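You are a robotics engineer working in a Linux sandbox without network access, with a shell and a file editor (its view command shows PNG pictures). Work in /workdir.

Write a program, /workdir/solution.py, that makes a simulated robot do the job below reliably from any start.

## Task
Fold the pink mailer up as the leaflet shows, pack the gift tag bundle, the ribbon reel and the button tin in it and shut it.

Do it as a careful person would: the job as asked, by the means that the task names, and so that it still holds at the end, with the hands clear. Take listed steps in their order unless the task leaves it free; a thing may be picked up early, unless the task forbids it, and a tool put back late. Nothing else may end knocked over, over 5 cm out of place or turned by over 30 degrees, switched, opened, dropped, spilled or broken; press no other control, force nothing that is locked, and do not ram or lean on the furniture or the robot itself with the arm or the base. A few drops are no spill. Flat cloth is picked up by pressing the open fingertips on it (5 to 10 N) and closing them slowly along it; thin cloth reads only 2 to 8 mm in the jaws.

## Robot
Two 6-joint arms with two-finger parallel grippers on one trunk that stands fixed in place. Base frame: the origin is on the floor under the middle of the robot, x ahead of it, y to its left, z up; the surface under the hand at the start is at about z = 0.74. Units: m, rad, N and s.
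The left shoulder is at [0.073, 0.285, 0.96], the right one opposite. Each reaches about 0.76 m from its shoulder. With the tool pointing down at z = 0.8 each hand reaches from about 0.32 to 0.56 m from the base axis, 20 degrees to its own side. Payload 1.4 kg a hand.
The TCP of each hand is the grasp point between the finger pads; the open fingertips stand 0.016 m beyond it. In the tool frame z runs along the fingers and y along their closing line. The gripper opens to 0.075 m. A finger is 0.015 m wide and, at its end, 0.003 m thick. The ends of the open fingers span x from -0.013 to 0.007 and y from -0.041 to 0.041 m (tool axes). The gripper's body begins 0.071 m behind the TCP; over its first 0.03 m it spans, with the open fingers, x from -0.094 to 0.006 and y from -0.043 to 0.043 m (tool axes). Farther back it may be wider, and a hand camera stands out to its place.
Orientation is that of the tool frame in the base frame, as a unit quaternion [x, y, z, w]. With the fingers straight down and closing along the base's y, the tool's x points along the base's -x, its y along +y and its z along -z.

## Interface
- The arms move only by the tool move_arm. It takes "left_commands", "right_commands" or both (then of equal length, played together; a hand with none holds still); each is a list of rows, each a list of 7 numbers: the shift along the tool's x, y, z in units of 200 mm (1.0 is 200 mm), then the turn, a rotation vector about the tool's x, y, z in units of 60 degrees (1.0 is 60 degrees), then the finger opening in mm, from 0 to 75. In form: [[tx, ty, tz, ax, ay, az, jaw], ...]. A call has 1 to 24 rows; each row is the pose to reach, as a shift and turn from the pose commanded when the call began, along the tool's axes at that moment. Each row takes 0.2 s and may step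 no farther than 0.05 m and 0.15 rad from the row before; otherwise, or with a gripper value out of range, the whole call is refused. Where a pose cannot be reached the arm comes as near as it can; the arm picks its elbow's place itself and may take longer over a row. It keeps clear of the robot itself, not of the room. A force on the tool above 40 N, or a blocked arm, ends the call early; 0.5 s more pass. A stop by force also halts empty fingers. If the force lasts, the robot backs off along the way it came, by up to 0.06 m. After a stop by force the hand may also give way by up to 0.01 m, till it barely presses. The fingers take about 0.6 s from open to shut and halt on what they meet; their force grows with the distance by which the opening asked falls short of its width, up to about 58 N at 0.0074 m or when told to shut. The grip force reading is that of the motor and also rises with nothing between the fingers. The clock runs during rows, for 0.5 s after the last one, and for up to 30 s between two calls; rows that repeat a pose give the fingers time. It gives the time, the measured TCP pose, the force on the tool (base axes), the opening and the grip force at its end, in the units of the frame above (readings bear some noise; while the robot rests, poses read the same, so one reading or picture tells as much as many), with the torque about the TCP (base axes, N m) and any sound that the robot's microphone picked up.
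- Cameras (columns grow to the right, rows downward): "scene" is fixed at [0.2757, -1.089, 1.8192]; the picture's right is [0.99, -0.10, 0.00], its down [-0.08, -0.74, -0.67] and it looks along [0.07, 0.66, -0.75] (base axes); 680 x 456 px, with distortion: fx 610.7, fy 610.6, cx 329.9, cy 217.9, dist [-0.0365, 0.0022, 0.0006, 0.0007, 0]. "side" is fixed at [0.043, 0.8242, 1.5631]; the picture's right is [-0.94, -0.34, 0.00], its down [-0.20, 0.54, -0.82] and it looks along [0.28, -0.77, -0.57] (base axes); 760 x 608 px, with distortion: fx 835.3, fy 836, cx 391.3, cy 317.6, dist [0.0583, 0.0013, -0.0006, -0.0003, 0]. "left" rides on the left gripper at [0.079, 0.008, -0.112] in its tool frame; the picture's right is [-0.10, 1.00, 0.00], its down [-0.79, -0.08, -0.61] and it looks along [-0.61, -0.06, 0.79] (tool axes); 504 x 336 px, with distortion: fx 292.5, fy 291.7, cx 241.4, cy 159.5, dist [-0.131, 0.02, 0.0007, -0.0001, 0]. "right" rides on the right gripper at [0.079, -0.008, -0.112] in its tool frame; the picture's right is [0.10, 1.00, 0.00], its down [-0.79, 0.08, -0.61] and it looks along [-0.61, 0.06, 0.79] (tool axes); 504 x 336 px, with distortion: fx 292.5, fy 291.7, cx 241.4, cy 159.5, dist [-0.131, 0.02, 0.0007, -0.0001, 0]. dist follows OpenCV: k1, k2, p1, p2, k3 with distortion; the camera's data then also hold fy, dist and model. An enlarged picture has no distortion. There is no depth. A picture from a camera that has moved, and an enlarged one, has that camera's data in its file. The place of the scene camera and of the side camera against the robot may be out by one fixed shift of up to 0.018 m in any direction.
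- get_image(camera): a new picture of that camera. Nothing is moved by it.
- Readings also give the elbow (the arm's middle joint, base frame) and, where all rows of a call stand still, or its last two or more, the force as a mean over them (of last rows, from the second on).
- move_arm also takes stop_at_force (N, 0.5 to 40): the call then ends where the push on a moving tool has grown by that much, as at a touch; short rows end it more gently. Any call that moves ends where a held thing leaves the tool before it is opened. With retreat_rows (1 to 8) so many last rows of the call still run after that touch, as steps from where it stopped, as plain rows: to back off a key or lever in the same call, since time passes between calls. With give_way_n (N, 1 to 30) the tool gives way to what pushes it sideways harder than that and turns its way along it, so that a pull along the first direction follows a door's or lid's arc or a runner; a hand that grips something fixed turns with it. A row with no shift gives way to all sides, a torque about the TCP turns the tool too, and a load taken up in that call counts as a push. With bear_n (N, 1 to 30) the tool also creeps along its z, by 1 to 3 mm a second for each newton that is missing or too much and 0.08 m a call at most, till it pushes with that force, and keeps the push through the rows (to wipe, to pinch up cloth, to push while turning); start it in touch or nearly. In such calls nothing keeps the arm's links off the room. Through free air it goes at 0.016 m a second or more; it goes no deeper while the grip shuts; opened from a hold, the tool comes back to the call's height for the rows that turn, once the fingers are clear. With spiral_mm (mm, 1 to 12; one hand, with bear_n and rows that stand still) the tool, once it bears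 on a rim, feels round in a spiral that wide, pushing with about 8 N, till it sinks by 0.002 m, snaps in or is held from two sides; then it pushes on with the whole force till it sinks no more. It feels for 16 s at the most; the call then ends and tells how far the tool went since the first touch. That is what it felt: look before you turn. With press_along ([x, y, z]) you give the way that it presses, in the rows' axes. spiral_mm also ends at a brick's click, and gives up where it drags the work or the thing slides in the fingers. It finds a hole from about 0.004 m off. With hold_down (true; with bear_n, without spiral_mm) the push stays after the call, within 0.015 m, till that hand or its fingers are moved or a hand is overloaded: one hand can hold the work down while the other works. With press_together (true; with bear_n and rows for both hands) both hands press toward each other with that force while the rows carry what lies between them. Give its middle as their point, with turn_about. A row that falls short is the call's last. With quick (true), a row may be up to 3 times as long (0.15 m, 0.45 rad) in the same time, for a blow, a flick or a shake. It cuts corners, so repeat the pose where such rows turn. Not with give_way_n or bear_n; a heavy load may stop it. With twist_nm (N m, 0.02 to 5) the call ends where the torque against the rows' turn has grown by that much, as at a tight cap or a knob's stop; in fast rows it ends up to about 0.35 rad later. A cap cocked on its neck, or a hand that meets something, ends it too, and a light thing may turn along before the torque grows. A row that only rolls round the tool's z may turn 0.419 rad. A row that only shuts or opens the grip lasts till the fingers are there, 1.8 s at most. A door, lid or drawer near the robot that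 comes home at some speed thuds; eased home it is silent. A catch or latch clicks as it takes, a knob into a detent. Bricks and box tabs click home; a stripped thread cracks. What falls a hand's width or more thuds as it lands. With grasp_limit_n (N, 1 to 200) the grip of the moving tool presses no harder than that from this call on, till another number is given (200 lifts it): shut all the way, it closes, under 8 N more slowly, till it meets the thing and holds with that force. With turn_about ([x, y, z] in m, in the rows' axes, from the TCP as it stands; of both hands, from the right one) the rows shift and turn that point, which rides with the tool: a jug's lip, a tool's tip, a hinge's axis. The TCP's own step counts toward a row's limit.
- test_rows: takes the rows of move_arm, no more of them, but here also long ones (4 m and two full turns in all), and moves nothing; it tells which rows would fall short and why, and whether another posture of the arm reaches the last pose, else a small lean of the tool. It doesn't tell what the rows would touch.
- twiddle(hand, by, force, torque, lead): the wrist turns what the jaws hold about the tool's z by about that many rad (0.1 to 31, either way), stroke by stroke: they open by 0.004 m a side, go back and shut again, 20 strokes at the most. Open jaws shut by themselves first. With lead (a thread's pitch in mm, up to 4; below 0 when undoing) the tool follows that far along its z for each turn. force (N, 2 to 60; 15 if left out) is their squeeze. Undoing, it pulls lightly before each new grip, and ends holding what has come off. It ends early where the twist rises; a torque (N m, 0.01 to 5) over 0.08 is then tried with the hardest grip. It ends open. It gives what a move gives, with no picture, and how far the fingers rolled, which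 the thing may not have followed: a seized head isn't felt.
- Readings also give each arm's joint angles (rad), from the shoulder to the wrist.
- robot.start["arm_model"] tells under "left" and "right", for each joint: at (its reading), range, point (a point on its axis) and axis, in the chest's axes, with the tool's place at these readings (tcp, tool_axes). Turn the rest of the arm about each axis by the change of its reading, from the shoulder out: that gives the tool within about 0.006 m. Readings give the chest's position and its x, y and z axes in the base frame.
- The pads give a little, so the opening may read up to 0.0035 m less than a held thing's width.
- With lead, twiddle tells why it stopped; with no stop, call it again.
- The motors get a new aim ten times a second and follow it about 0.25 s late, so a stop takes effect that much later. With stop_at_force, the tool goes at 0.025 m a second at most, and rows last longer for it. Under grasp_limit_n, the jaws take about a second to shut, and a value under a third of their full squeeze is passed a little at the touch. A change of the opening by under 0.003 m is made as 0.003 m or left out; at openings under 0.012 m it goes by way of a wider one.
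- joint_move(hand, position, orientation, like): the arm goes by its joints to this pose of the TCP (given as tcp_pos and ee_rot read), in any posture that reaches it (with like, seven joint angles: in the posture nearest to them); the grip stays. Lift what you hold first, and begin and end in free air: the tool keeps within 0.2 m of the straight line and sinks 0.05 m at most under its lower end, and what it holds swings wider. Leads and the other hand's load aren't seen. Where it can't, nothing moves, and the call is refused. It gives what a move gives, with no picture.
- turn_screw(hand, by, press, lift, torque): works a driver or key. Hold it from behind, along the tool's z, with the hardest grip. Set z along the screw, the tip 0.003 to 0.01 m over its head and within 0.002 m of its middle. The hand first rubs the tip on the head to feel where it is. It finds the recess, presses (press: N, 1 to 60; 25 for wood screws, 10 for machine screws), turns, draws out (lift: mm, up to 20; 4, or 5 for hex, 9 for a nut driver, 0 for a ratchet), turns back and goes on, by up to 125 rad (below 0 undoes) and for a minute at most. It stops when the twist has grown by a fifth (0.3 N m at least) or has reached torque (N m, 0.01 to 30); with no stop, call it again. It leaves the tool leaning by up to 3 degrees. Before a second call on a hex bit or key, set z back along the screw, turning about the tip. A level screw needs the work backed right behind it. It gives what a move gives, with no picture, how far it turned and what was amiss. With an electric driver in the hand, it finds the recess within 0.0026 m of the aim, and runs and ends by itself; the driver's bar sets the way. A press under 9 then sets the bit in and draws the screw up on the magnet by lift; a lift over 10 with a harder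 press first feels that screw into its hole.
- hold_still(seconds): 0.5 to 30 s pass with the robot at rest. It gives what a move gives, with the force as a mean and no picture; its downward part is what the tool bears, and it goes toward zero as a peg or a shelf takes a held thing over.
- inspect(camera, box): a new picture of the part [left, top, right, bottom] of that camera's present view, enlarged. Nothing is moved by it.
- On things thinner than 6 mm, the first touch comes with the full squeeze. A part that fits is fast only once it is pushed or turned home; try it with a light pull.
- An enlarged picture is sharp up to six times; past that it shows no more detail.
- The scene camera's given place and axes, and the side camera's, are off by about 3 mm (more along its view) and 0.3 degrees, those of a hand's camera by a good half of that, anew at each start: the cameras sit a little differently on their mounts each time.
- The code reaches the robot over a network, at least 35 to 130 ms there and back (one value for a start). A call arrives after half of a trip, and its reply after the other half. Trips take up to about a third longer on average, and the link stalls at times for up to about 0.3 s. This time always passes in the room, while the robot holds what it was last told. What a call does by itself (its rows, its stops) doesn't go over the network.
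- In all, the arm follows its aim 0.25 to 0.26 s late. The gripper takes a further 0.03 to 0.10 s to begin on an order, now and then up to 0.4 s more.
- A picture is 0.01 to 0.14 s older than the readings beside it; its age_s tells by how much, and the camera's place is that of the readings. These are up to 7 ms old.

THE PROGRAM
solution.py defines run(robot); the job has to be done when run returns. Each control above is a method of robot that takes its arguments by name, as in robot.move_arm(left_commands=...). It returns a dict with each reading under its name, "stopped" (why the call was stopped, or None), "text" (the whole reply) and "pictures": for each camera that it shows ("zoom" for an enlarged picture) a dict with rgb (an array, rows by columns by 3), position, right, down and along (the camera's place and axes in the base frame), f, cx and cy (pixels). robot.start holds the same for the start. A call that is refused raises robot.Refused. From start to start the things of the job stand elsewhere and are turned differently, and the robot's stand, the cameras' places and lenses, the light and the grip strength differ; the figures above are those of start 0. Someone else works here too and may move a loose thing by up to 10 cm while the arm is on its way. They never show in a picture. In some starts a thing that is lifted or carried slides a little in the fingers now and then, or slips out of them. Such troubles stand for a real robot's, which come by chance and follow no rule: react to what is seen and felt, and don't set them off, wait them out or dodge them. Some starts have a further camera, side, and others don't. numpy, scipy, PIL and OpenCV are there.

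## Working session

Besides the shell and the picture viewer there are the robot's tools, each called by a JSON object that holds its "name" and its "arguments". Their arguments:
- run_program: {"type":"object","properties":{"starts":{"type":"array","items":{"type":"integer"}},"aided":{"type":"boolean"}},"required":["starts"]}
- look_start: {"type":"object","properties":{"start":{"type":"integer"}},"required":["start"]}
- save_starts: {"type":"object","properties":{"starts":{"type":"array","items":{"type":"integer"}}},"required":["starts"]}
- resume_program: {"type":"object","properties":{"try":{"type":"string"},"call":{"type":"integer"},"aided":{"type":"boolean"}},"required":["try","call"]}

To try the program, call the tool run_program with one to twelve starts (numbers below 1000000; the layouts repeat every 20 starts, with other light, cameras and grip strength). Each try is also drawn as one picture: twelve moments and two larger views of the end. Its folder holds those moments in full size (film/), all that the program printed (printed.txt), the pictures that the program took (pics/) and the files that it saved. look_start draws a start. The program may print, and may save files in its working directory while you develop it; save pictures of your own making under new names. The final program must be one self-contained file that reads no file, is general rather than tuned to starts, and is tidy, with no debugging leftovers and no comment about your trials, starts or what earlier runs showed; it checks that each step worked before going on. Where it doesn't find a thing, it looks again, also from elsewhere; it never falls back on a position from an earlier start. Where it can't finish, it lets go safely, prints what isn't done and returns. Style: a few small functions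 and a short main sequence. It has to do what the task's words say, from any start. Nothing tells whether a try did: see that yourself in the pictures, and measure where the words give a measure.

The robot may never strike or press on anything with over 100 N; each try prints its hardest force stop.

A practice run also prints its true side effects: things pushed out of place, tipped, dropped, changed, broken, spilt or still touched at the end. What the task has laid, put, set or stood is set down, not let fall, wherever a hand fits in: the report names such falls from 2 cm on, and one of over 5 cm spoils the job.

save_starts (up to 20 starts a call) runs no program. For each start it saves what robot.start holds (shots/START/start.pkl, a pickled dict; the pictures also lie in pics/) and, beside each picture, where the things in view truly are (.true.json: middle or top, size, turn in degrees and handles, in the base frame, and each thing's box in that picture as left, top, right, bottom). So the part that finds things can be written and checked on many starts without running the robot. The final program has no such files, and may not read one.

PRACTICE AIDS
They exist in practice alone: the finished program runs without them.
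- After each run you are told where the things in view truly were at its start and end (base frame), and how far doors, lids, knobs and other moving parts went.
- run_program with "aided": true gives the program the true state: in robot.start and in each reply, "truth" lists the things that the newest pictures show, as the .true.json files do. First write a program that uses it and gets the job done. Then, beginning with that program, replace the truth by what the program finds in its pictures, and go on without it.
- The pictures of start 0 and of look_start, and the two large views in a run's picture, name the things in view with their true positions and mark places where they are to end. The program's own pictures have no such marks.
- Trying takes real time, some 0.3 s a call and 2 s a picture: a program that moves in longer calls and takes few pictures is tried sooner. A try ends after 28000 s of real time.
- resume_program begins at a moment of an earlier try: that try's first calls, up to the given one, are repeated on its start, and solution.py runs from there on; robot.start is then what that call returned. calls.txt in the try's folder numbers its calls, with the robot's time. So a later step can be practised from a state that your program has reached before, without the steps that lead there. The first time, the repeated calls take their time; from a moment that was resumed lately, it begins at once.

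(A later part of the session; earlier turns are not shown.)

```bash
cd /workdir/dev; cat dbg.py x1.py x2.py off.py dry.py mk.sh dryall.sh; sed -n 1,89p geo.py
```

```text
# ---------------- dev harness ----------------
import pickle, os, sys, glob, json, time, traceback
np.set_printoptions(suppress=True, linewidth=170, precision=2)
TRUTH={};CLOCK=[0,0]
def log(*a):
    with open('log.txt','a') as f: print('%4d'%CLOCK[1],*a,file=f)
def bp(B): return '(%.1f %.1f %.1f)'%(B[0,3]*1e3,B[1,3]*1e3,heading(B))
def truth_box():
    m=TRUTH.get('pink mailer')
    return pose([*m['centre'][:2],0.74],rot(Z,m['yaw']+90))@pose([-.0513*(1-np.cos(np.radians(m['tilt']))),0,0]) if m else None
def short(n): return ''.join(w[0].upper() if w in('left','right') else w[:2] for w in n.split()[2:] if w not in('wall',))
KEY={'fr':'front','ba':'back','li':'lid','tufl':'flap'}
for t in'LR': KEY.update({t+'frea':'front ear'+t,t+'baea':'back ear'+t,t+'ou':'outer'+t,t+'to':'top'+t,t+'in':'inner'+t,t+'liwi':'wing'+t})
def true_angles():
    o={KEY.get(short(n),n):t['now'] for n,t in TRUTH.items() if 'now' in t and 'mailer' in n}
    if 'pink mailer' in TRUTH: o['base']=TRUTH['pink mailer']['tilt']
    return o
def abbr(h): return h.replace('front ear','fe').replace('back ear','be').replace('outer','o').replace('inner','i').replace('wing','w').replace('top','t')
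def caller(n=2):
    names=[f.name for f in traceback.extract_stack()[:-n] if f.name not in('<lambda>','until','g','w','move','play','_traced','run','<module>','stroke','<listcomp>','<dictcomp>')]
    return '/'.join(names[-2:])
class Count:
    def __init__(s,robot): s.r=robot;s.start=robot.start;s.Refused=robot.Refused
    def __getattr__(s,k):
        f=getattr(s.r,k)
        def g(**kw):
            try: r=f(**kw)
            except s.Refused as e: log('REFUSED',k,e);raise
            CLOCK[1]+=1;CLOCK[0]=r.get('clock',CLOCK[0])
            if k in('get_image','inspect'): TRUTH.update({t['name']:t for t in r.get('truth',[])})
            else:
                s.last=r
                if r.get('stopped'): log('STOP',caller(),r['stopped'][:200 if 'limit' in r['stopped'] else 60])
                for key,v in r.items():
                    if not re.match('stops so|left_|right_|clock|chest|text|truth|stopped|pictures|(left|right) joints',key): log('HEARD',caller(),key,str(v)[:80])
            return r
        return g
OWN=('Arm','Rig','Eyes','Job')
class _P(pickle.Pickler):
    def persistent_id(s,o):
        if isinstance(o,Count): return 'robot'
        if isinstance(o,type) and o.__name__ in OWN: return o.__name__
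    def reducer_override(s,o):
        if type(o).__name__ in OWN: return object.__new__,(type(o),),o.__dict__
        return NotImplemented
def state(r): return [r.get('clock',0)/1000]+[x for s in SIDES for x in (*r[s+'_joint angles'],*r[s+'_tcp_pos'])]
STEP=[0]
def keep(job,label=''):
    c=job.rig.robot
    if not hasattr(c.__dict__.get('last'),'get'): return
    name='ck%d_%d'%(STEP[0],CLOCK[1])
    with open(name+'.pkl','wb') as f: _P(f).dump((job,STEP[0],CLOCK[1]))
    json.dump(state({**c.last,'clock':CLOCK[0]}),open(name+'.json','w'));log('CK',name,label,'t=%.0f'%CLOCK[0])
def take(c):
    me=np.array(state(c.start))
    d,f=min((np.abs(np.array(json.load(open(f)))-me).sum(),f) for f in sorted(glob.glob('/workdir/runs/*/ck*.json'))[::-1])
    class U(pickle.Unpickler):
        def persistent_load(s,k): return c if k=='robot' else globals()[k]
    job,STEP[0],CLOCK[1]=U(open(f[:-4]+'pkl','rb')).load();log('RESUMED',f,'%.4f'%d);job.rig.clicks=0
    return job
def hook(cls,name,after):
    f=getattr(cls,name)
    def w(*a,**k):
        r=f(*a,**k);after(r,*a,**k);return r
    setattr(cls,name,w)
def slim(c): return {**{k:v for k,v in c.items() if k not in('red','hint','rgb')},'jpg':cv2.imencode('.jpg',c['rgb'],[cv2.IMWRITE_JPEG_QUALITY,97,cv2.IMWRITE_JPEG_SAMPLING_FACTOR,0x111111])[1]}
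CAMS=[]
def _close(f):
    def w(self,*a):
        TRUTH.clear();CAMS[:]=f(self,*a);return list(CAMS)
    return w
Eyes.close=_close(Eyes.close)
def measured(r,self,B0,angles,before,loose):
    B,ang=r;Bt,at=truth_box(),true_angles();s='look %s %s'%(caller(),bp(B))
    d=inv(B0)@B
    if gap(B0,B)[0]>.004 or abs(heading(d))>1.5: s+=' moved'+bp(d)
    if Bt is not None:
        if not hasattr(self,'gauge'): self.gauge=B@inv(Bt)
        s+=' err'+bp(inv(self.gauge@Bt)@B)
    for h in ang:
        if loose.get(h,0)>2.5 or abs(ang[h]-at.get(h,ang[h]))>6: s+=' %s=%.0f/%s'%(abbr(h),ang[h],'%.0f'%at[h] if h in at else '?')
    log(s)
    with open('look%04d.pkl'%CLOCK[1],'wb') as f: pickle.dump(dict(cams=[slim(c) for c in CAMS],prior=(B0,dict(angles),dict(before),loose),fit=r,Bt=Bt,at=at,gauge=getattr(self,'gauge',None),who=caller(),things={n:TRUTH.get(n) for n in THINGS}),f)
hook(Eyes,'measure',measured)
def aligned(r,self,B):
    Bt=truth_box()
    if Bt is not None: self.gauge=B@inv(Bt)
    log('align',bp(B),'true',Bt is not None and bp(Bt),{k:(app(T,self.fixed[k]['position'])-self.fixed[k]['position']).__mul__(1000).round().tolist() for k,T in self.shift.items()})
hook(Eyes,'align',aligned)
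MIS=[]
hook(Eyes,'calibrate',lambda r,self:MIS.__setitem__(slice(None),r))
hook(Eyes,'survey',lambda r,self,*a:log('survey',len(self.places),np.round(MIS,1),[(np.degrees(a.offset).round(1).tolist(),(a.seat*1000).round().tolist()) for a in self.rig.arms]))
_find=find_thing
SCORE=[];_match=match_thing
def match_thing(*a):
    r=_match(*a);SCORE.append(r[0]);return r
def find_thing(cams,name,*a,**k):
    SCORE.clear()
    T=_find(cams,name,*a,**k);t=TRUTH.get(name)
    if len(cams)==1: pickle.dump(dict(cams=[slim(c) for c in cams],name=name,a=a,k=k,t=t),open('thing%04d.pkl'%CLOCK[1],'wb'))
    log('thing',caller(1).split('/')[0],name.split()[1],'%.2f'%max(SCORE[1::2]),T is not None and bp(T),t and '(%.1f %.1f %.0f) z%.0f'%(t['centre'][0]*1e3,t['centre'][1]*1e3,t.get('yaw',0),t['centre'][2]*1e3-740))
    return T
def where(job,a,label=''):
    B=job.B;f=lambda v:'(%.0f %.0f %.0f)'%tuple(v);log(label,a.tag,f(app(inv(B),a.tip()[:3,3])*1000),'e'+f(B[:3,:3].T@(a.tip()-a.goal)[:3,3]*1000),'F'+f(B[:3,:3].T@a.force),'w%.1f'%a.width)
hook(Bench,'pinch',lambda r,self,arm,*a:where(self,arm,'pinched '+caller()))
def _pre(cls,name):
    f=getattr(cls,name)
    def w(self,*a,**k):
        keep(self,name);return f(self,*a,**k)
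    setattr(cls,name,w)
for cls,name in((Walls,'fold_back'),(Tray,'fold_side'),(Lid,'fold_wing'),(Lid,'lower_lid')): _pre(cls,name)
UNTIL=[99];TRACE=set();JOB=[]
def _traced(r,self,commands,*a,**k):
    names={f.name:f.lineno for f in traceback.extract_stack()}
    for n in TRACE&set(names):
        for arm in commands:
            if arm is not JOB[0].holder and not {'stand_by','step_aside','lay'}&set(names): where(JOB[0],arm,'~%s:%d'%(n,names[n]))
    for n in set(SNAP)&set(names) if not {'stand_by','settle'}&set(names) else []: snap(JOB[0],n,[h+a.tag*(h in('wing','outer','top','inner')) for a in list(commands)[:1] for h in SNAP[n]])
SNAP={}
hook(Rig,'play',_traced)
def run(robot):
    c=Count(robot);t0=time.time()
    job=take(c) if robot.start.get('clock',0)>1 else Job(c)
    steps=job.steps();end='done';JOB.append(job)
    try:
        while STEP[0]<min(len(steps),UNTIL[0]):
            keep(job,steps[STEP[0]][0]);steps[STEP[0]][1]();STEP[0]+=1
        keep(job,'end')
    except (Failed,robot.Refused) as e:
        end='FAILED %s @ %s'%(e,'/'.join(f.name for f in traceback.extract_tb(e.__traceback__)[1:] if f.name not in('<lambda>','until','w')))
    except Exception: end='CRASH '+traceback.format_exc()[-500:]
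    TRUTH.clear()
    for k in job.eyes.fixed: c.get_image(camera=k)
    log(end,'t=%.0f real=%.0f'%(CLOCK[0],time.time()-t0),' '.join('%s=%.0f'%(abbr(h),v) for h,v in true_angles().items()))
    print(end[:200])
def snap(job,label,hinges=(),cam=None):
    TRUTH.clear()
    if isinstance(cam,Arm): job.eyes.hand(cam)
    else: job.eyes.zooms(job.B,job.angles)
    at,Bt=true_angles(),truth_box()
    log('snap',label,' '.join('%s=%.0f'%(abbr(h),at.get(h,np.nan)) for h in hinges),Bt is not None and bp(inv(job.B)@job.eyes.gauge@Bt))
_cov=covered
def covered(cam,B):
    r=_cov(cam,B);log('covered',r,*['%s(%.0f %.0f %.0f)'%(n.split()[1],*app(inv(truth_box()),TRUTH[n]['centre'])*1000) for n in THINGS if n in TRUTH and truth_box() is not None]);pickle.dump(dict(cam=slim(cam),B=B),open('cover%04d.pkl'%CLOCK[1],'wb'));return r
TRACE|={'put_in','shove','fold_side','fold_wing','fold_flap','lower_lid'}
SNAP.update(lower_lid=('lid','flap'),fold_wing=('lid','wing'),fold_flap=('lid','flap'))
def run(robot):
    rig=Rig(robot);L,R=rig.arms;out=[];rng=np.random.default_rng(0)
    rig.move({L:pose([.3,.45,.95],DOWN),R:pose([.36,-.15,.85],DOWN)})
    for k in range(260):
        yaw=rng.choice([90,90,0,-62,50,125]);ahead=rng.uniform(-15,25);inward=rng.uniform(-10,45);y=rng.uniform(-.22,.04);z=rng.uniform(.69,.86)
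        Ts=[pose([x,y,z],turned(R,yaw,ahead,inward)) for x in np.arange(.40,.115,-.012)]
        rows=[];qs=[];q=R.rest
        for T in Ts:
            q,e=R.ik(T,q,tool=TIP)
            if e[0]>.001 or e[1]>.01: break
            qs.append(q);rows.append(R.row(R.fk(q),70))
        if len(rows)<5: continue
        try: r=robot.test_rows(right_commands=rows)
        except robot.Refused as e: print(e);continue
        out.append((qs,r['text']))
    pickle.dump(out,open('probe.pkl','wb'));print(out[0][1][:300])
import pickle,sys,glob,time
for f in('core','box','vis','items','cal','job','main','geo'): exec(compile(open('/workdir/dev/%s.py'%f).read(),f+'.py','exec'))
np.set_printoptions(suppress=True, linewidth=170, precision=2)
def bp(B): return '(%.1f %.1f %.1f)'%(B[0,3]*1e3,B[1,3]*1e3,heading(B))
class FakeRobot:
    start=pickle.load(open('/workdir/shots/1/start.pkl','rb'));Refused=KeyError
    def hold_still(seconds): pass
rig=Rig(FakeRobot);L,R=rig.arms
def load(f):
    class U(pickle.Unpickler):
        def persistent_load(s,k): return FakeRobot if k=='robot' else globals()[k]
    return U(open(glob.glob('/workdir/runs/'+f+'*.pkl')[0],'rb')).load()[0]
def slab(a,q,jaw):
    S,lab=spheres(a,q,jaw);h=(np.hypot(np.maximum(S[:,0]-.15,0),np.maximum(np.abs(S[:,2]-.895)-.025,0))-S[:,3])*1000
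    return round(h.min()),lab[h.argmin()],(S[h.argmin()]*1000).round()
# offline dry run: python3 dry.py foot [first step] ; reports the least clearances per routine
exec(open('/workdir/dev/off.py').read())
import traceback,collections
FOOT=float(sys.argv[1]);EDGE=FOOT-.405
REP=collections.OrderedDict();SWEPT=[];ROWS=[0]
Arm.lag=lambda s,q:np.zeros((2,6))
FLEX=FLEX*0
_plan=Arm.plan
def plan(s,path,push):
    s.real=_plan(s,path,0*push);return _plan(s,path,push)
Arm.plan=plan
def who():
    n=[f.name for f in traceback.extract_stack() if f.filename in('job.py','main.py','cal.py') and f.name not in('<lambda>','until','fold','stroke')]
    return '/'.join(n[-2:]) if n[-1] in('stand_by','pinch','release','slide','bend','step_aside','roll') else n[-1]
def play(self,commands,jaws={},carry=False,**o):
    w=who();rep=REP.setdefault(w,{});n=len(next(iter(commands.values())));ROWS[0]+=n+2.5
    for i in range(n):
        for a,q in commands.items():
            a.qc=q[i];r=a.real[min(i,len(a.real)-1)] if a.real else a.q;step=np.degrees(np.abs(r-a.q).max());rep['jump']=min(rep.get('jump',(99,))[0],30-step),a.tag
            a.q=r;a.jaw=jaws[a][i] if a in jaws else a.jaw;a.width=max(a.jaw,3 if w not in('pick','put_in') else job.thing-1.5);a.read=a.cmd=a.fk(a.q)
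        if i%2 and i<n-1: continue
        SS={a:spheres(a,a.q,a.jaw) for a in self.arms}
        def note(k,v,txt):
            if v<rep.get(k,(1e9,))[0]: rep[k]=(v,txt+(' '+str((app(inv(job.B),a.tip()[:3,3])*1000).round()) if k in('slab','leaf') or w=='put_in' else ''))
        CC={a:spheres(a,a.qc,a.jaw)[0] for a in self.arms};d,p,r=min(clearance(SS[L][0],SS[R][0]),clearance(CC[L],CC[R]));note('arms',d*1000-22,SS[L][1][p]+'/'+SS[R][1][r])
        for a in commands:
            S,lab=SS[a];lab=np.array(lab);m=np.degrees(np.minimum(a.qc-a.range[:,0],a.range[:,1]-a.qc));note('joint',m.min(),a.tag+'J%d'%(m.argmin()+1))
            note('askew',10-np.degrees(gap(a.tip(),a.goal)[1]) if i==n-1 else 99,a.tag)
            h=np.where(lab!='finger',(S[:,2]-S[:,3]-.74)*1000,999);note('table',h.min()-10,a.tag+lab[h.argmin()])
            h=np.minimum(chest(S,lab),chest(CC[a],lab));note('slab',h.min(),a.tag+lab[h.argmin()])
            h=((FOOT-S[:,0])*.883+(S[:,2]-.74)*.47-S[:,3])*1000;note('leaf',h.min(),a.tag+lab[h.argmin()])
            SWEPT.append(S[S[:,2]-S[:,3]<.74+.030])
            if o.get('_free') or w.endswith(('stand_by','step_aside','put_in','pick')):
                for pn,d in panel_dist(S,job.B,job.angles).items():
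                    if (not w.endswith('stand_by') or i>0) and not(pn=='base' and w=='put_in'): note('box'+lab[d.argmin()]*(w=='put_in'),d.min(),a.tag+lab[d.argmin()]+':'+pn)
        if job.angles['front']>0 and w!='fold_front':
            P=np.concatenate([app(job.B@T,RIMS[k][0]) for k,T in frames(job.angles).items()]);note('boxleaf',(((FOOT-P[:,0])*.883+(P[:,2]-.74)*.47)*1000).min(),'')
            P=P[P[:,2]<.76];SWEPT.append(np.c_[P[::3],np.zeros(len(P[::3]))]);note('edge',(job.B[0,3]-EDGE)*1000-30,'')
    for a in commands: a.real=[]
    return True
Rig.play=play
_move=Rig.move
def move(self,paths,*a,**k):
    if k.get('free'): k['_free']=True
    return _move(self,paths,*a,**k)
Rig.move=move
Rig.settle=lambda *a,**k:None
Rig.clicks=property(lambda s:time.time(),lambda s,v:None)
Eyes.measure=lambda s,B,angles,before,loose:(B,dict(angles))
Eyes.sight=lambda s,a:None
Eyes.calibrate=lambda s:np.zeros(0)
Eyes.align=Eyes.around=lambda *a:None
find_mailer=lambda *a:pose([float(sys.argv[2]) if len(sys.argv)>2 else EDGE+.1,float(sys.argv[3]) if len(sys.argv)>3 else -.05,TABLE],rot(Z,float(sys.argv[4]) if len(sys.argv)>4 else 15))
find_leaflet=lambda c:FOOT
job=Job(FakeRobot);L,R=job.rig.arms;job.B=find_mailer()
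WORLD={n:pose([x,y,TABLE],rot(Z,t)) for n,(x,y,t) in zip(THINGS,eval(sys.argv[5]) if len(sys.argv)>5 else ((EDGE+.2,.35,40),(EDGE+.1,-.36,0),(EDGE+.27,-.33,0)))};IN=set()
find_thing=lambda c,n,*a,**k:WORLD[n]
Eyes.hand=lambda *a:None
covered=lambda c,B:time.time()*1e9
_stow,_shove=Job.stow,Job.shove
def stow(s,n,v):
    s.thing=THINGS[n][0];T=WORLD[n];_stow(s,n,v)
    if WORLD[n] is T: IN.add(n)
def shove(s,a,n,T,t): print('shove',n,T[:2,3],t);_shove(s,a,n,T,t);WORLD[n]=pose([*t,TABLE],T[:3,:3])
Job.stow,Job.shove=stow,shove
SW={}
try:
    for name,f in job.steps():
        SWEPT.clear();f();SW[name]=np.concatenate(SWEPT)
except Failed as e: print('FAILED',e,[f.name for f in traceback.extract_tb(e.__traceback__)])
for w,rep in REP.items():
    s=' '.join('%s=%.0f(%s)'%(k,*v) for k,v in rep.items() if v[0]<dict(joint=9,askew=5,jump=10).get(k,15))
    if s: print('%-26s'%w,s)
print('rows',ROWS[0],'->',ROWS[0]*.2,'s')
pickle.dump(SW,open('/tmp/swept_%s.pkl'%sys.argv[1],'wb'))
#!/bin/bash
# dev build: mk.sh [extra.py ...]; final build: mk.sh final
cd /workdir/dev
if [ "$1" = final ]; then cat core.py box.py vis.py items.py cal.py job.py main.py > /workdir/solution.py
else cat core.py box.py vis.py items.py cal.py job.py main.py dbg.py "$@" > /workdir/solution.py; fi
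cd /workdir/dev
(for f in 0.56 0.605; do echo == $f; python3 dry.py $f; done) > /tmp/a.txt 2>&1 & (for f in 0.705 0.77; do echo == $f; python3 dry.py $f; done) > /tmp/b.txt 2>&1; wait; cat /tmp/a.txt /tmp/b.txt
def line(a,b,r,n): return [[*(np.array(a,float)+(np.array(b,float)-a)*s),r] for s in np.linspace(0,1,n)]
def tool_spheres(jaw,sign):
    S=[]
    for s in(1,-1):
        for z in(1.5,5,9,14,20,27,35,44,54,64,73):
            r=np.interp(z,[0,28,55,75],[3,6.5,15,22])/2;back=np.interp(z,[0,28,55,66,73],[-7.5,-31,-55,-70,-98]);y=s*(jaw/2+r)
            S+=line([6-r,y,-z],[back+r,y,-z],r,int((6-back)/(2.2*r))+2)
    nf=len(S)
    for x in(-82,-57,-31,-6):
        for y in(-30,0,30): S.append([x,y,-95,13])
    S+=line([-44,0,-125],[-44,0,-195],29,4)+[[-84,0,-118,15]]+line([-10,0,-144],[80,8*sign,-144],6,8)+[[88,8*sign,-142,17]]
    return np.array(S)/1000,nf
def spheres(a,q,jaw):
    T,P,A=a.chain(q);T=T@TIP;S,nf=tool_spheres(jaw,a.sign);S[:,:3]=app(T,S[:,:3])
    W=app(T,[-.044,0,-.184]);out=A[4]*np.sign(A[4]@(P[4]-W))
    f=unit(P[2]-P[3])
    E=line(W+out*.045,W+out*.075,0.03,2)+line(P[3]-A[3]*.012,P[3]+A[3]*.012,.034,2)+line(P[3]+f*.04,P[2],.035,7)
    lab=['finger']*nf+['rail']*12+['cyl']*5+['cam']*9+['j5']*2+['j4']*2+['fore']*7
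    return np.vstack([S,E]),lab
def clearance(S1,S2):
    D=np.linalg.norm(S1[:,None,:3]-S2[None,:,:3],axis=2)-S1[:,None,3]-S2[None,:,3]
    i,j=np.unravel_index(D.argmin(),D.shape);return D[i,j],i,j
def panel_dist(S,B,ang):
    out={}
    for n,F in frames(ang).items():
        p=app(inv(B@F),S[:,:3])*1000;poly=np.array(PANELS[n][3],np.float32)
        d=np.array([max(0,-cv2.pointPolygonTest(poly,(float(a),float(b)),True)) for a,b in p[:,:2]])
        out[n]=np.hypot(d,p[:,2]-1.5)-1.5-S[:,3]*1000
    return out
def check(rig,B,poses,ang={},label='',near=12):
    """poses {arm:(T,jaw)}"""
    SS={};s=label
    for a,(T,jaw) in poses.items():
        q,e=a.ik(T,np.radians([-40*a.sign,50,90,40,90,0]),tool=TIP);S,lab=spheres(a,q,jaw);SS[a]=S
        s+=' | %s'%a.side[0].upper()
        if e[0]>.001 or e[1]>.02: s+=' UNREACH(%.0fmm %.0fdeg)'%(e[0]*1e3,np.degrees(e[1]))
        m=np.degrees(np.minimum(q-a.range[:,0],a.range[:,1]-q));
        if m.min()<18: s+=' J%d:%.0f'%(m.argmin()+1,m.min())
        h=(S[:,2]-S[:,3]-.74)*1000;h[:lab.index('rail')//2][:8]=99;k=[i for i in range(len(S)) if lab[i]!='finger'];i=k[h[k].argmin()]
        if h[i]<30: s+=' table:%s %.0f'%(lab[i],h[i])
        d=(np.hypot(np.maximum(S[:,0]-.15,0),np.maximum(np.abs(S[:,2]-.895)-.025,0))-S[:,3])*1000
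        if d.min()<35: s+=' slab:%s %.0f'%(lab[d.argmin()],d.min())
        for n,d in panel_dist(S,B,ang).items():
            i=d.argmin()
            if d[i]<near: s+=' %s:%s@%.0f %.0f'%(n,lab[i],-1000*app(inv(T),S[i,:3])[2],d[i])
    if len(SS)==2:
        d,i,j=clearance(*SS.values());s+=' || arms %.0f %s/%s'%(d*1000,lab[i],lab[j])
    print(s)
def margin(a,T):
    """least joint margin in degrees (negative: beyond), ignoring limits in IK"""
    q0,_=a.ik(T,np.radians([-40*a.sign,50,90,40,90,0]),tool=TIP)
    q,e=a.ik(T,q0,limits=False,tool=TIP)
    if e[0]>.002 or e[1]>.03: return -99
    return np.degrees(np.minimum(q-a.range[:,0],a.range[:,1]-q)).min()
def poly_dist(poly,p):
    a=np.array(poly,float);b=np.roll(a,-1,0);d=b-a
    t=(((p[:,None]-a)*d).sum(2)/(d*d).sum(1).clip(1e-9)).clip(0,1)
    D=np.linalg.norm(p[:,None]-a-t[...,None]*d,axis=2).min(1)
    return np.where(within(poly,p/1000),0,D)
def panel_dist(S,B,ang):
    out={}
    for n,F in frames(ang).items():
        p=app(inv(B@F),S[:,:3])*1000
        out[n]=np.hypot(poly_dist(PANELS[n][3],p[:,:2]),p[:,2]-1.5)-1.5-S[:,3]*1000
    return out
FOOT=.61
def scores(a,T,jaw,B,ang,work=(),other=None,skip=()):
    """named clearances; the work panels may be touched by the fingertip only"""
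    q,e=a.ik(T,np.radians([-40*a.sign,50,90,40,90,0]),tool=TIP)
    if e[0]>.001 or e[1]>.02: return {'ik':-50-np.degrees(e[1])}
    S,lab=spheres(a,q,jaw);lab=np.array(lab);depth=-1000*app(inv(T),S[:,:3])[:,2]
    m=np.degrees(np.minimum(q-a.range[:,0],a.range[:,1]-q));o={'J%d'%(m.argmin()+1):m.min()*1.5-8}
    body=lab!='finger'
    o['table']=((S[:,2]-S[:,3]-.74)*1000)[body].min()-20
    o['slab']=((np.hypot(np.maximum(S[:,0]-.15,0),np.maximum(np.abs(S[:,2]-.895)-.025,0))-S[:,3])*1000).min()-30
    o['leaf']=(((FOOT-S[:,0])*.883+(S[:,2]-.74)*.47-S[:,3])*1000).min()-10
    for n,d in panel_dist(S,B,ang).items():
        if n in skip: continue
        if n in work: d=np.where(depth>12,d+12*(1-depth/60).clip(0),99)
        o[n+':'+lab[d.argmin()]]=d.min()
    if other is not None:
        d,i,j=clearance(S,other);o['arm:'+lab[i]]=d*1000-22
    return o
def worst(o,k=2): return ' '.join('%s=%.0f'%kv for kv in sorted(o.items(),key=lambda kv:kv[1])[:k])
def body(a,T,jaw): return spheres(a,a.ik(T,np.radians([-40*a.sign,50,90,40,90,0]),tool=TIP)[0],jaw)[0]
SLACK={'finger':20,'rail':11,'cyl':16,'cam':14,'j5':15,'j4':15,'fore':15}
def chest(S,lab):
    dx=S[:,0]-.147;dz=np.maximum(S[:,2]-.855,.803-S[:,2])
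    return (np.hypot(dx.clip(0),dz.clip(0))+np.maximum(dx,dz).clip(None,0)-S[:,3])*1000-np.array([SLACK[l] for l in lab])
```

```bash
cd /workdir/runs; for s in 62 63 78 79; do echo "=== $s"; grep -v '~\|snap' 075_start$s/log.txt | cut -c1-210 | tail -32; done
```

```text
=== 62
  69 look drag/look (312.2 -76.2 1.7) err(-0.3 0.2 -0.0)
  79 look drag/look (307.1 -11.6 -2.6) moved(-8.2 -11.6 0.7) err(-0.8 0.8 -0.3)
  84 look drag/look (306.8 -11.5 -2.5) err(-1.1 0.9 -0.3)
  94 look drag/look (306.6 -0.6 -3.6) moved(-7.5 -1.3 0.1) err(-0.2 -0.2 -0.3)
  99 look drag/look (306.2 -0.4 -3.6) err(-0.7 -0.1 -0.3)
 109 look drag/look (310.8 1.0 -4.4) moved(-3.5 0.2 -1.7) err(-1.1 0.3 -0.2)
 127 survey 2 [0.2 0.6 1.9 0.6 2.6 1.1 2.1 0.8 2.7 1.1 1.2 0.7 1.9 1.1 1.8 1.3 2.6 0.8] [([-0.2, 0.1, -0.2, 1.5, -0.0, 0.2], [-3.0, -2.0, -4.0]), ([-0.3, -0.2, -0.3, 3.7, 1.6, -0.0], [3.0, 2.0, -5.0])]
 130 align (310.5 2.4 -4.5) true (322.0 6.0 -4.0) {'scene': [-16.0, -12.0, -1.0], 'side': [-18.0, -3.0, -5.0]}
 130 CK ck1_130 fold the front and back walls t=135
 135 look drag/look (310.1 2.3 -4.5) err(-0.5 -0.1 0.0)
 145 look drag/look (297.6 -0.7 -8.8) moved(-17.8 -5.3 5.2) err(0.1 -0.3 -0.2)
 150 look drag/look (297.3 -0.9 -8.7) err(-0.1 -0.5 -0.2)
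 160 look drag/look (296.8 -0.1 -9.3) moved(-19.8 -5.2 5.4) err(0.2 0.4 0.2)
 165 look drag/look (296.7 -0.4 -9.3) err(0.2 0.1 0.3)
 175 look drag/look (297.2 -1.7 -9.9) moved(-17.3 -5.3 4.3) err(0.7 -0.1 0.6)
 180 look drag/look (296.9 -2.0 -9.9) err(0.5 -0.5 0.7)
 190 look drag/look (302.0 1.2 -12.4) moved(-13.3 -1.9 0.9) err(0.5 -0.2 0.2)
 196 look flip_front/look (302.0 2.2 -12.3) err(0.3 0.8 0.2)
 211 look flip_front/look (296.8 1.5 -11.5) moved(-4.9 -1.8 0.8) err(0.3 0.0 0.0) front=10/11
 216 look drag/look (296.9 1.2 -11.5) err(0.4 -0.3 0.0)
 234 look drag/look (301.8 9.1 8.6) moved(-5.5 9.4 -13.7) err(0.2 -0.4 0.1)
 239 look drag/look (301.8 9.3 8.6) err(0.2 -0.2 0.1)
 249 look drag/look (305.8 4.0 16.1) moved(-5.5 6.1 -6.0) err(0.1 -0.5 0.6)
 253 HEARD fold_walls/raise_base right hand out of reach, approached as far as the arm can row 7 (row 7: the arm would meet the robot's body; short by 0.005 m and 0.0 rad)
 264 look fold_walls/look (305.3 4.1 16.2) err(0.6 -0.6 0.7) base=0/0 back=-0/?
 268 HEARD fold_walls/raise_base right hand out of reach, approached as far as the arm can row 10 (row 10: the arm would meet the robot's body; short by 0.024 m and 0.017 
 279 look fold_walls/look (304.8 4.3 16.3) err(0.2 -0.2 -0.2) base=0/0 back=-0/?
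 284 look drag/look (304.9 4.3 16.2) err(0.3 -0.3 -0.2)
 294 look drag/look (305.8 9.6 15.6) moved(-0.8 14.3 -3.3) err(0.2 0.1 0.1)
 298 HEARD fold_walls/raise_base right hand out of reach, approached as far as the arm can row 7 (row 7: the arm would meet the robot's body; short by 0.007 m and 0.017 ra
 309 look fold_walls/look (306.2 10.2 15.6) err(0.5 -0.4 0.1) base=0/0 back=-0/?
 311 FAILED the back crease does not give @ fold_walls t=283 real=546 iR=0 iL=-0 tR=1 tL=1 oL=0 beL=0 oR=0 feR=0 feL=0 beR=0 wL=0 base=0
=== 63
  14 survey 1 [0.8 0.4 2.  0.4 2.3 0.6] [([0.1, -0.4, -0.6, -0.5, 1.3, 2.6], [-1.0, -0.0, -2.0]), ([0.0, 0.1, -0.0, -0.9, 0.9, -2.3], [1.0, 0.0, 2.0])]
  17 align (393.8 98.5 1.2) true (390.0 101.0 1.0) {'scene': [0.0, 0.0, 0.0], 'side': [-1.0, -4.0, -2.0]}
  26 thing find tag 0.90 (390.0 430.0 171.0) (385.0 432.0 170) z8
  26 thing find reel 0.82 (355.0 -346.0 0.0) (351.0 -343.0 -16) z8
  26 thing find tin 0.89 (360.0 -260.0 0.0) (357.0 -256.0 14) z8
  28 thing sight tin 0.88 (366.0 -257.0 0.0) (357.0 -256.0 14) z8
  38 thing find tag 0.90 (390.0 430.0 171.0) (385.0 432.0 170) z8
  38 thing find reel 0.83 (355.0 -346.0 0.0) (351.0 -343.0 -16) z8
  38 thing find tin 0.89 (518.0 -333.0 0.0) (514.0 -329.0 15) z8
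  43 look drag/look (393.7 97.5 1.3) err(-0.1 -1.0 0.1)
  53 look drag/look (379.7 9.3 -1.5) moved(-5.1 5.7 1.4) err(-0.3 -1.2 -0.7)
  71 survey 2 [0.9 0.6 2.3 0.6 2.2 1.1 1.8 1.  1.6 0.8 1.1 0.3 1.7 1.  2.3 1.5 2.5 1. ] [([-0.1, -0.3, -0.6, -0.8, 1.2, 2.5], [-1.0, -1.0, -4.0]), ([-0.1, 0.2, -0.7, -0.4, 0.7, -2.5], [1.0, 1.0, 0.0])]
  74 align (380.5 12.2 -1.4) true (376.0 13.0 -1.0) {'scene': [-1.0, -4.0, -15.0], 'side': [-3.0, -3.0, -0.0]}
  74 CK ck1_74 fold the front and back walls t=81
  80 look flip_front/look (380.2 13.2 -1.4) err(-0.3 0.9 -0.0)
  87 HEARD flip_front/jaws right hand out of reach, approached as far as the arm can row 1 (row 1: the arm can't take that pose from this posture; short by 0.0 m and
  98 look fold_walls/look (375.2 13.3 -2.0) moved(-5.1 0.0 -0.6) err(-0.4 0.1 0.4) front=13/?
 102 STOP fold_walls/raise_base stopped in row 9 (right hand): the force on the tool passed its limit at 53 N (the readings are from after the stop); the commanded pose is now the measured one
 113 look fold_walls/look (386.8 13.5 -1.0) moved(11.6 0.6 1.1) err(-0.7 0.3 0.4) base=0/0 back=-0/?
 116 STOP fold_walls/raise_base stopped in row 2 (left hand): the force on the tool passed its limit at 40 N (the readings are from after the stop); the commanded pose is now the measured one
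 127 look fold_walls/look (385.2 12.7 -0.6) err(-0.4 0.5 0.8) base=0/0 back=0/?
 132 STOP fold_walls/raise_base stopped in row 3 (right hand): the force on the tool passed its limit at 40 N (the readings are from after the stop); the commanded pose is now the measured one
 143 look fold_walls/look (401.8 14.2 0.7) moved(16.6 1.7 1.3) err(-0.7 0.1 0.1) base=0/0 back=-0/?
 145 FAILED the back crease does not give @ fold_walls t=161 real=260 iR=0 iL=0 tR=0 tL=0 feR=0 oL=-0 oR=0 feL=0 beL=0 beR=0 wL=0 base=0
=== 78
  14 survey 1 [0.3 0.4 0.5 0.1 0.4 0.5] [([-0.4, -0.0, -0.2, -1.7, 0.2, -1.6], [0.0, 0.0, 4.0]), ([-0.4, -0.2, 0.0, -2.8, -1.8, -2.6], [-1.0, -0.0, 4.0])]
  17 align (281.7 33.7 17.0) true (274.0 33.0 16.0) {'scene': [4.0, -9.0, -8.0], 'side': [18.0, -11.0, -5.0]}
  26 thing find tag 0.89 (358.0 299.0 141.0) (354.0 294.0 140) z8
  26 thing find reel 0.85 (252.0 -235.0 0.0) (241.0 -234.0 152) z8
  26 thing find tin 0.92 (271.0 -352.0 0.0) (258.0 -353.0 28) z8
  28 thing sight tag 0.90 (360.0 299.0 141.0) (354.0 294.0 140) z8
  38 thing find tag 0.89 (373.0 327.0 141.0) (369.0 325.0 139) z8
  38 thing find reel 0.85 (252.0 -235.0 0.0) (241.0 -234.0 152) z8
  38 thing find tin 0.92 (271.0 -352.0 0.0) (258.0 -353.0 28) z8
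  40 thing sight reel 0.60 (253.0 -234.0 0.0) (241.0 -234.0 152) z8
  50 thing find tag 0.89 (373.0 327.0 141.0) (369.0 325.0 139) z8
  50 thing find reel 0.84 (404.0 -325.0 0.0) (392.0 -328.0 155) z8
  50 thing find tin 0.92 (271.0 -352.0 0.0) (258.0 -353.0 28) z8
  55 look drag/look (281.5 33.8 17.0) err(-0.2 0.2 -0.1)
  65 look drag/look (283.2 10.0 6.4) moved(5.1 5.6 5.4) err(-1.0 0.4 -0.6)
  70 look drag/look (283.1 9.8 6.4) err(-1.0 0.2 -0.6)
  80 look drag/look (276.9 6.6 3.1) moved(-5.6 0.9 0.6) err(-1.3 0.0 0.1)
  98 survey 2 [0.5 0.8 0.7 0.4 0.8 0.8 1.1 1.4 0.6 1.  0.6 0.8 1.  0.8 1.  1.3 1.  1. ] [([-0.8, -0.2, -0.1, -1.6, 0.0, -2.2], [1.0, -0.0, 1.0]), ([-0.8, -0.1, -0.1, -3.0, -1.8, -2.8], [-1.0, 0.0, 3.0])]
 101 align (278.7 8.1 2.9) true (270.0 6.0 2.0) {'scene': [5.0, -6.0, -9.0], 'side': [14.0, -8.0, -6.0]}
 101 CK ck1_101 fold the front and back walls t=113
 106 look drag/look (278.3 8.1 2.9) err(-0.4 0.0 -0.0)
 116 look drag/look (271.8 6.1 -18.0) moved(-13.2 -2.2 5.0) err(0.0 0.1 -0.9)
 121 look drag/look (271.7 5.9 -18.0) err(0.0 -0.1 -0.9)
 131 look drag/look (267.5 4.7 -22.3) moved(-15.9 -3.3 2.8) err(0.3 1.0 -0.2)
 136 look drag/look (267.3 4.5 -22.2) err(0.2 0.8 -0.2)
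 146 look drag/look (272.3 4.7 -24.9) moved(-6.2 0.4 0.5) err(0.2 0.9 -0.9)
 151 look drag/look (272.4 4.4 -24.9) err(0.4 0.6 -0.8)
 161 look drag/look (275.4 4.1 -26.5) moved(-4.8 -1.3 -0.3) err(0.0 1.2 -0.5)
 167 look flip_front/look (275.4 4.9 -26.5) err(-0.3 2.0 -0.5)
 171 HEARD fold_walls/flip_front right hand out of reach, approached as far as the arm can row 2 (row 2: the arm would meet the robot's body; short by 0.021 m and 0.035 ra
 177 HEARD fold_walls/back_off right hand out of reach, approached as far as the arm can row 1 (row 1: the arm would meet the robot's body; short by 0.02 m and 0.0 rad)
 179 FAILED a move was cut short @ fold_walls/back_off/move/play t=176 real=316 front=0 feL=0 oL=0 tL=1 iL=0 feR=0 back=-0 beL=0 oR=0 tR=1 beR=0 base=0
=== 79
  40 thing find tag 0.92 (475.0 334.0 165.0) (471.0 329.0 164) z8
  40 thing find reel 0.86 (297.0 -249.0 0.0) (290.0 -251.0 -34) z8
  40 thing find tin 0.89 (569.0 -276.0 0.0) (565.0 -272.0 -165) z8
  42 thing sight tin 0.89 (576.0 -275.0 0.0) (565.0 -272.0 -165) z8
  52 thing find tag 0.92 (477.0 331.0 165.0) (471.0 329.0 164) z8
  52 thing find reel 0.86 (297.0 -249.0 0.0) (290.0 -251.0 -34) z8
  52 thing find tin 0.90 (511.0 -338.0 0.0) (506.0 -333.0 -166) z8
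  54 thing sight reel 0.63 (302.0 -251.0 0.0) (290.0 -251.0 -34) z8
  66 thing find tag 0.92 (477.0 333.0 165.0) (471.0 329.0 164) z8
  66 thing find reel 0.86 (301.0 -329.0 0.0) (294.0 -330.0 -33) z8
  66 thing find tin 0.90 (511.0 -338.0 0.0) (506.0 -333.0 -166) z8
  71 look drag/look (374.4 72.2 0.9) err(0.0 -0.4 0.1)
  81 look drag/look (382.7 10.8 -0.4) moved(-6.8 5.2 1.5) err(0.6 -0.7 -0.2)
  99 survey 2 [0.4 0.6 0.7 0.7 0.9 0.9 0.8 0.9 0.8 0.8 1.  0.8 0.9 0.8 1.3 1.  0.8 0.8] [([0.1, -0.2, -0.8, -1.3, 2.6, 3.1], [0.0, -2.0, -2.0]), ([0.1, -0.3, -0.3, -2.2, 0.9, -1.9], [-1.0, 2.0, 1.0])]
 102 align (383.3 11.8 -0.3) true (374.0 11.0 0.0) {'scene': [0.0, 0.0, 0.0], 'side': [8.0, 9.0, -4.0]}
 102 CK ck1_102 fold the front and back walls t=115
 108 look flip_front/look (383.4 12.5 -0.3) err(0.1 0.7 0.0)
 115 HEARD flip_front/jaws right hand out of reach, approached as far as the arm can row 1 (row 1: the arm can't take that pose from this posture; short by 0.0 m and
 126 look fold_walls/look (383.5 10.8 -0.2) err(0.2 0.1 0.1) front=11/?
 130 STOP fold_walls/raise_base stopped in row 8 (right hand): the force on the tool passed its limit at 63 N (the readings are from after the stop); the commanded pose is now the measured one
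 141 look fold_walls/look (377.2 12.1 -1.1) moved(-6.3 1.2 -0.9) err(-0.1 0.3 0.2) base=-0/0 back=-0/?
 163 look raise_base/look (393.5 -9.6 12.8) moved(16.6 -21.4 13.8) err(-0.8 -0.1 0.1) base=0/0 front=10/11 back=3/?
 168 look drag/look (393.4 -9.9 12.8) err(-0.9 -0.4 0.1)
 186 look drag/look (371.7 -1.4 4.7) moved(-48.2 1.7 19.6) err(-0.6 -0.2 -0.1)
 208 look raise_base/look (400.8 -5.6 14.7) moved(28.6 -6.5 10.0) err(-0.1 0.5 -0.0) base=29/29 front=12/13 back=28/?
 211 pinched fold_walls/fold_front R (-39 -40 81) e(4 2 6) F(-6 0 2) w2.6
 222 look fold_front/look (407.9 -16.0 17.6) err(-0.1 0.4 0.9) front=88/90 back=21/22 feL=-30/-28 feR=-28/-28
 222 CK ck1_222 fold_back t=267
 232 look pinch/look (407.4 -16.7 17.8) err(-0.5 0.9 0.1) back=21/22 beL=-1/?
 242 look pinch/look (407.1 -17.1 17.7) err(0.0 0.3 1.0) back=22/22 beL=-1/?
 252 look pinch/look (406.9 -17.3 17.6) err(0.0 1.1 0.9) back=22/23 beL=-1/?
 254 FAILED the fingers do not get hold of the card @ fold_walls/fold_back/pinch t=302 real=631 front=90 feR=-28 oR=1 tR=0 back=23 iR=-0 beR=-1 iL=0 feL=-28 tL=0 oL=0 base=0
```

```bash
cd /workdir/runs; ls 075_start63 | head -30; sed -n 84,104p 075_start63/calls.txt | cut -c1-260; echo; sed -n 166,179p 075_start78/calls.txt | cut -c1-260; grep -rh "out of reach" */printed.txt | cut -c1-400 | sort | uniq | head
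```

```text
calls.txt
ck1_74.json
ck1_74.pkl
film
film.png
log.txt
look0043.pkl
look0053.pkl
look0080.pkl
look0098.pkl
look0113.pkl
look0127.pkl
look0143.pkl
pics
printed.txt
solution.py
thing0028.pkl
84 89.0 s move_arm
85 94.7 s move_arm
86 99.3 s move_arm
87 101.1 s move_arm
88 101.9 s move_arm
89 103.1 s move_arm
90 104.4 s move_arm
91 105.2 s move_arm
92 106.4 s move_arm
93 107.8 s move_arm
94 110.2 s move_arm
95 110.2 s inspect
96 110.3 s inspect
97 110.4 s get_image
98 110.5 s get_image
99 113.1 s move_arm
100 114.7 s move_arm
101 115.7 s move_arm
102 118.2 s move_arm
103 119.2 s move_arm
104 120.4 s move_arm

166 164.2 s get_image
167 164.4 s get_image
168 165.7 s move_arm
169 166.7 s move_arm
170 168.0 s move_arm
171 169.0 s move_arm
172 169.9 s move_arm
173 171.1 s move_arm
174 172.6 s move_arm
175 173.4 s move_arm
176 174.7 s move_arm
177 175.6 s move_arm
178 175.7 s get_image
179 175.9 s get_image
STOP None [('left hand out of reach, approached as far as the arm can', "row 1 (row 1: the arm would meet the robot's body; short by 0.006 m and 0.035 rad)")]
STOP None [('left hand out of reach, approached as far as the arm can', "row 1 (row 1: the arm would meet the robot's body; short by 0.028 m and 0.035 rad)")]
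STOP None [('left hand out of reach, approached as far as the arm can', "row 1 (row 1: the arm would meet the robot's body; short by 0.029 m and 0.052 rad)")]
STOP None [('left hand out of reach, approached as far as the arm can', "row 1 (row 1: the arm would meet the robot's body; short by 0.031 m and 0.035 rad)")]
STOP None [('left hand out of reach, approached as far as the arm can', "row 1 (row 1: the arm would meet the robot's body; short by 0.033 m and 0.035 rad)")]
STOP None [('left hand out of reach, approached as far as the arm can', "row 1 (row 1: the arm would meet the robot's body; short by 0.038 m and 0.035 rad)")]
STOP None [('left hand out of reach, approached as far as the arm can', 'row 3 (row 3: the arm would meet the other arm; short by 0.015 m and 0.052 rad)')]
STOP None [('right hand out of reach, approached as far as the arm can', "row 1 (row 1: the arm would meet the robot's body; short by 0.031 m and 0.122 rad)")]
STOP None [('right hand out of reach, approached as far as the arm can', "row 1 (row 1: the arm would meet the robot's body; short by 0.032 m and 0.105 rad)")]
STOP None [('right hand out of reach, approached as far as the arm can', "row 2 (row 2: the arm would meet the robot's body; short by 0.008 m and 0.087 rad)")]
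```

```bash
cd /workdir/runs; for s in 67 74; do echo "=== $s"; grep -v '~\|snap' 075_start$s/log.txt | cut -c1-200 | tail -24; done
```

```text
=== 67
  99 thing find reel 0.80 False (337.0 -422.0 146) z8
 104 thing find reel 0.80 (342.0 -421.0 0.0) (337.0 -422.0 146) z8
 106 thing sight tag 0.83 (647.0 22.0 -177.0) (649.0 14.0 -175) z8
 111 thing find tag 0.72 False (649.0 14.0 -175) z8
 111 thing find reel 0.80 False (337.0 -422.0 146) z8
 111 thing find tin 0.93 (471.0 -518.0 0.0) (465.0 -520.0 70) z8
 116 thing find tag 0.83 (621.0 39.0 180.0) (649.0 14.0 -175) z8
 116 thing find reel 0.80 False (337.0 -422.0 146) z8
 121 thing find reel 0.80 (341.0 -421.0 0.0) (337.0 -422.0 146) z8
 123 thing sight tag 0.84 (648.0 20.0 -177.0) (649.0 14.0 -175) z8
 128 thing find tag 0.71 False (649.0 14.0 -175) z8
 128 thing find reel 0.80 False (337.0 -422.0 146) z8
 128 thing find tin 0.93 (471.0 -518.0 0.0) (465.0 -520.0 70) z8
 133 thing find tag 0.83 (622.0 39.0 -177.0) (649.0 14.0 -175) z8
 133 thing find reel 0.80 False (337.0 -422.0 146) z8
 138 thing find reel 0.80 (342.0 -421.0 0.0) (337.0 -422.0 146) z8
 140 thing sight tag 0.84 (647.0 21.0 -177.0) (649.0 14.0 -175) z8
 145 thing find tag 0.71 False (649.0 14.0 -175) z8
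 145 thing find reel 0.80 False (337.0 -422.0 146) z8
 145 thing find tin 0.93 (471.0 -518.0 0.0) (465.0 -520.0 70) z8
 150 thing find tag 0.83 (622.0 39.0 -177.0) (649.0 14.0 -175) z8
 150 thing find reel 0.80 False (337.0 -422.0 146) z8
 155 thing find reel 0.80 (341.0 -421.0 0.0) (337.0 -422.0 146) z8
 157 FAILED there is no room to fold @ lay_out/make_room t=154 real=308 front=0 feL=-0 oL=-0 feR=-0 tL=0 iL=0 oR=-0 back=-0 beL=0 tR=-0 iR=-0 base=0
=== 74
 191 look hold/look (401.3 -27.4 21.8) err(-0.4 -0.2 0.6) front=89/? back=86/? wL=-2/-16
 194 pinched fold/hold R (-51 -41 24) e(1 1 -3) F(-6 2 1) w2.2
 202 look hold/look (425.1 -2.3 0.2) err(-0.3 1.6 -0.1) back=86/86 wL=-2/-16
 224 look fold/look (426.9 -1.7 0.4) err(1.4 1.2 0.2) back=68/68 feL=99/95 beL=78/?
 231 look hold/look (426.1 -3.1 0.3) err(0.6 -0.2 0.1) front=90/? back=67/? wL=-2/-16
 234 pinched fold/hold L (-57 41 25) e(-6 -1 -1) F(-5 3 2) w2.5
 242 look hold/look (414.9 -2.5 -0.7) err(0.4 0.4 0.1) back=69/70
 271 look fold/look (413.5 -2.6 -0.4) err(0.1 -0.7 0.4) back=78/79 wL=-4/-16 feR=106/93 beR=90/?
 271 CK ck3_271 fold the side walls t=376
 271 CK ck3_271 fold_side t=376
 279 look right_back/look (412.9 -2.8 -0.6) err(0.5 -0.9 0.2) back=88/89 wL=-4/-16
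 285 STOP lock_tab/roll stopped in row 6 (right hand): the held thing left the tool;
 309 look fold_side/look (413.6 -0.9 -0.4) err(1.2 1.1 0.4) back=81/83 wL=-5/-16 oR=52/? tR=44/37 iR=64/71
 309 CK ck3_309 fold_side t=441
 317 look right_back/look (413.9 0.0 -0.5) err(1.5 1.0 0.3) back=88/89 wL=-6/-16 tR=44/37 iR=64/71
 330 STOP lock_tab/roll stopped in row 6 (right hand): the held thing left the tool;
 331 STOP lock_tab/roll stopped in row 1 (right hand): the held thing left the tool;
 332 STOP lock_tab/roll stopped in row 1 (right hand): the held thing left the tool;
 344 look fold_side/look (419.8 -0.2 -0.6) err(1.4 0.8 0.2) back=86/87 wL=-7/-16 oR=51/? tR=42/29 iR=66/78
 344 CK ck3_344 fold_side t=496
 353 STOP fold_side/lock_tab stopped in row 2 (right hand): the held thing left the tool;
 355 STOP lock_tab/roll stopped in row 6 (right hand): the held thing left the tool;
 367 look fold_side/look (423.6 3.7 0.8) err(0.2 0.6 0.6) back=87/89 wL=-8/-16 oR=52/? tR=45/28 iR=66/82
 369 FAILED the right side wall does not lock @ fold_sides t=531 real=1260 feL=95 front=90 oL=0 beL=74 tL=0 back=89 tR=28 lid=-1 wL=-16 iL=0 iR=82 wR=1 base=0
```

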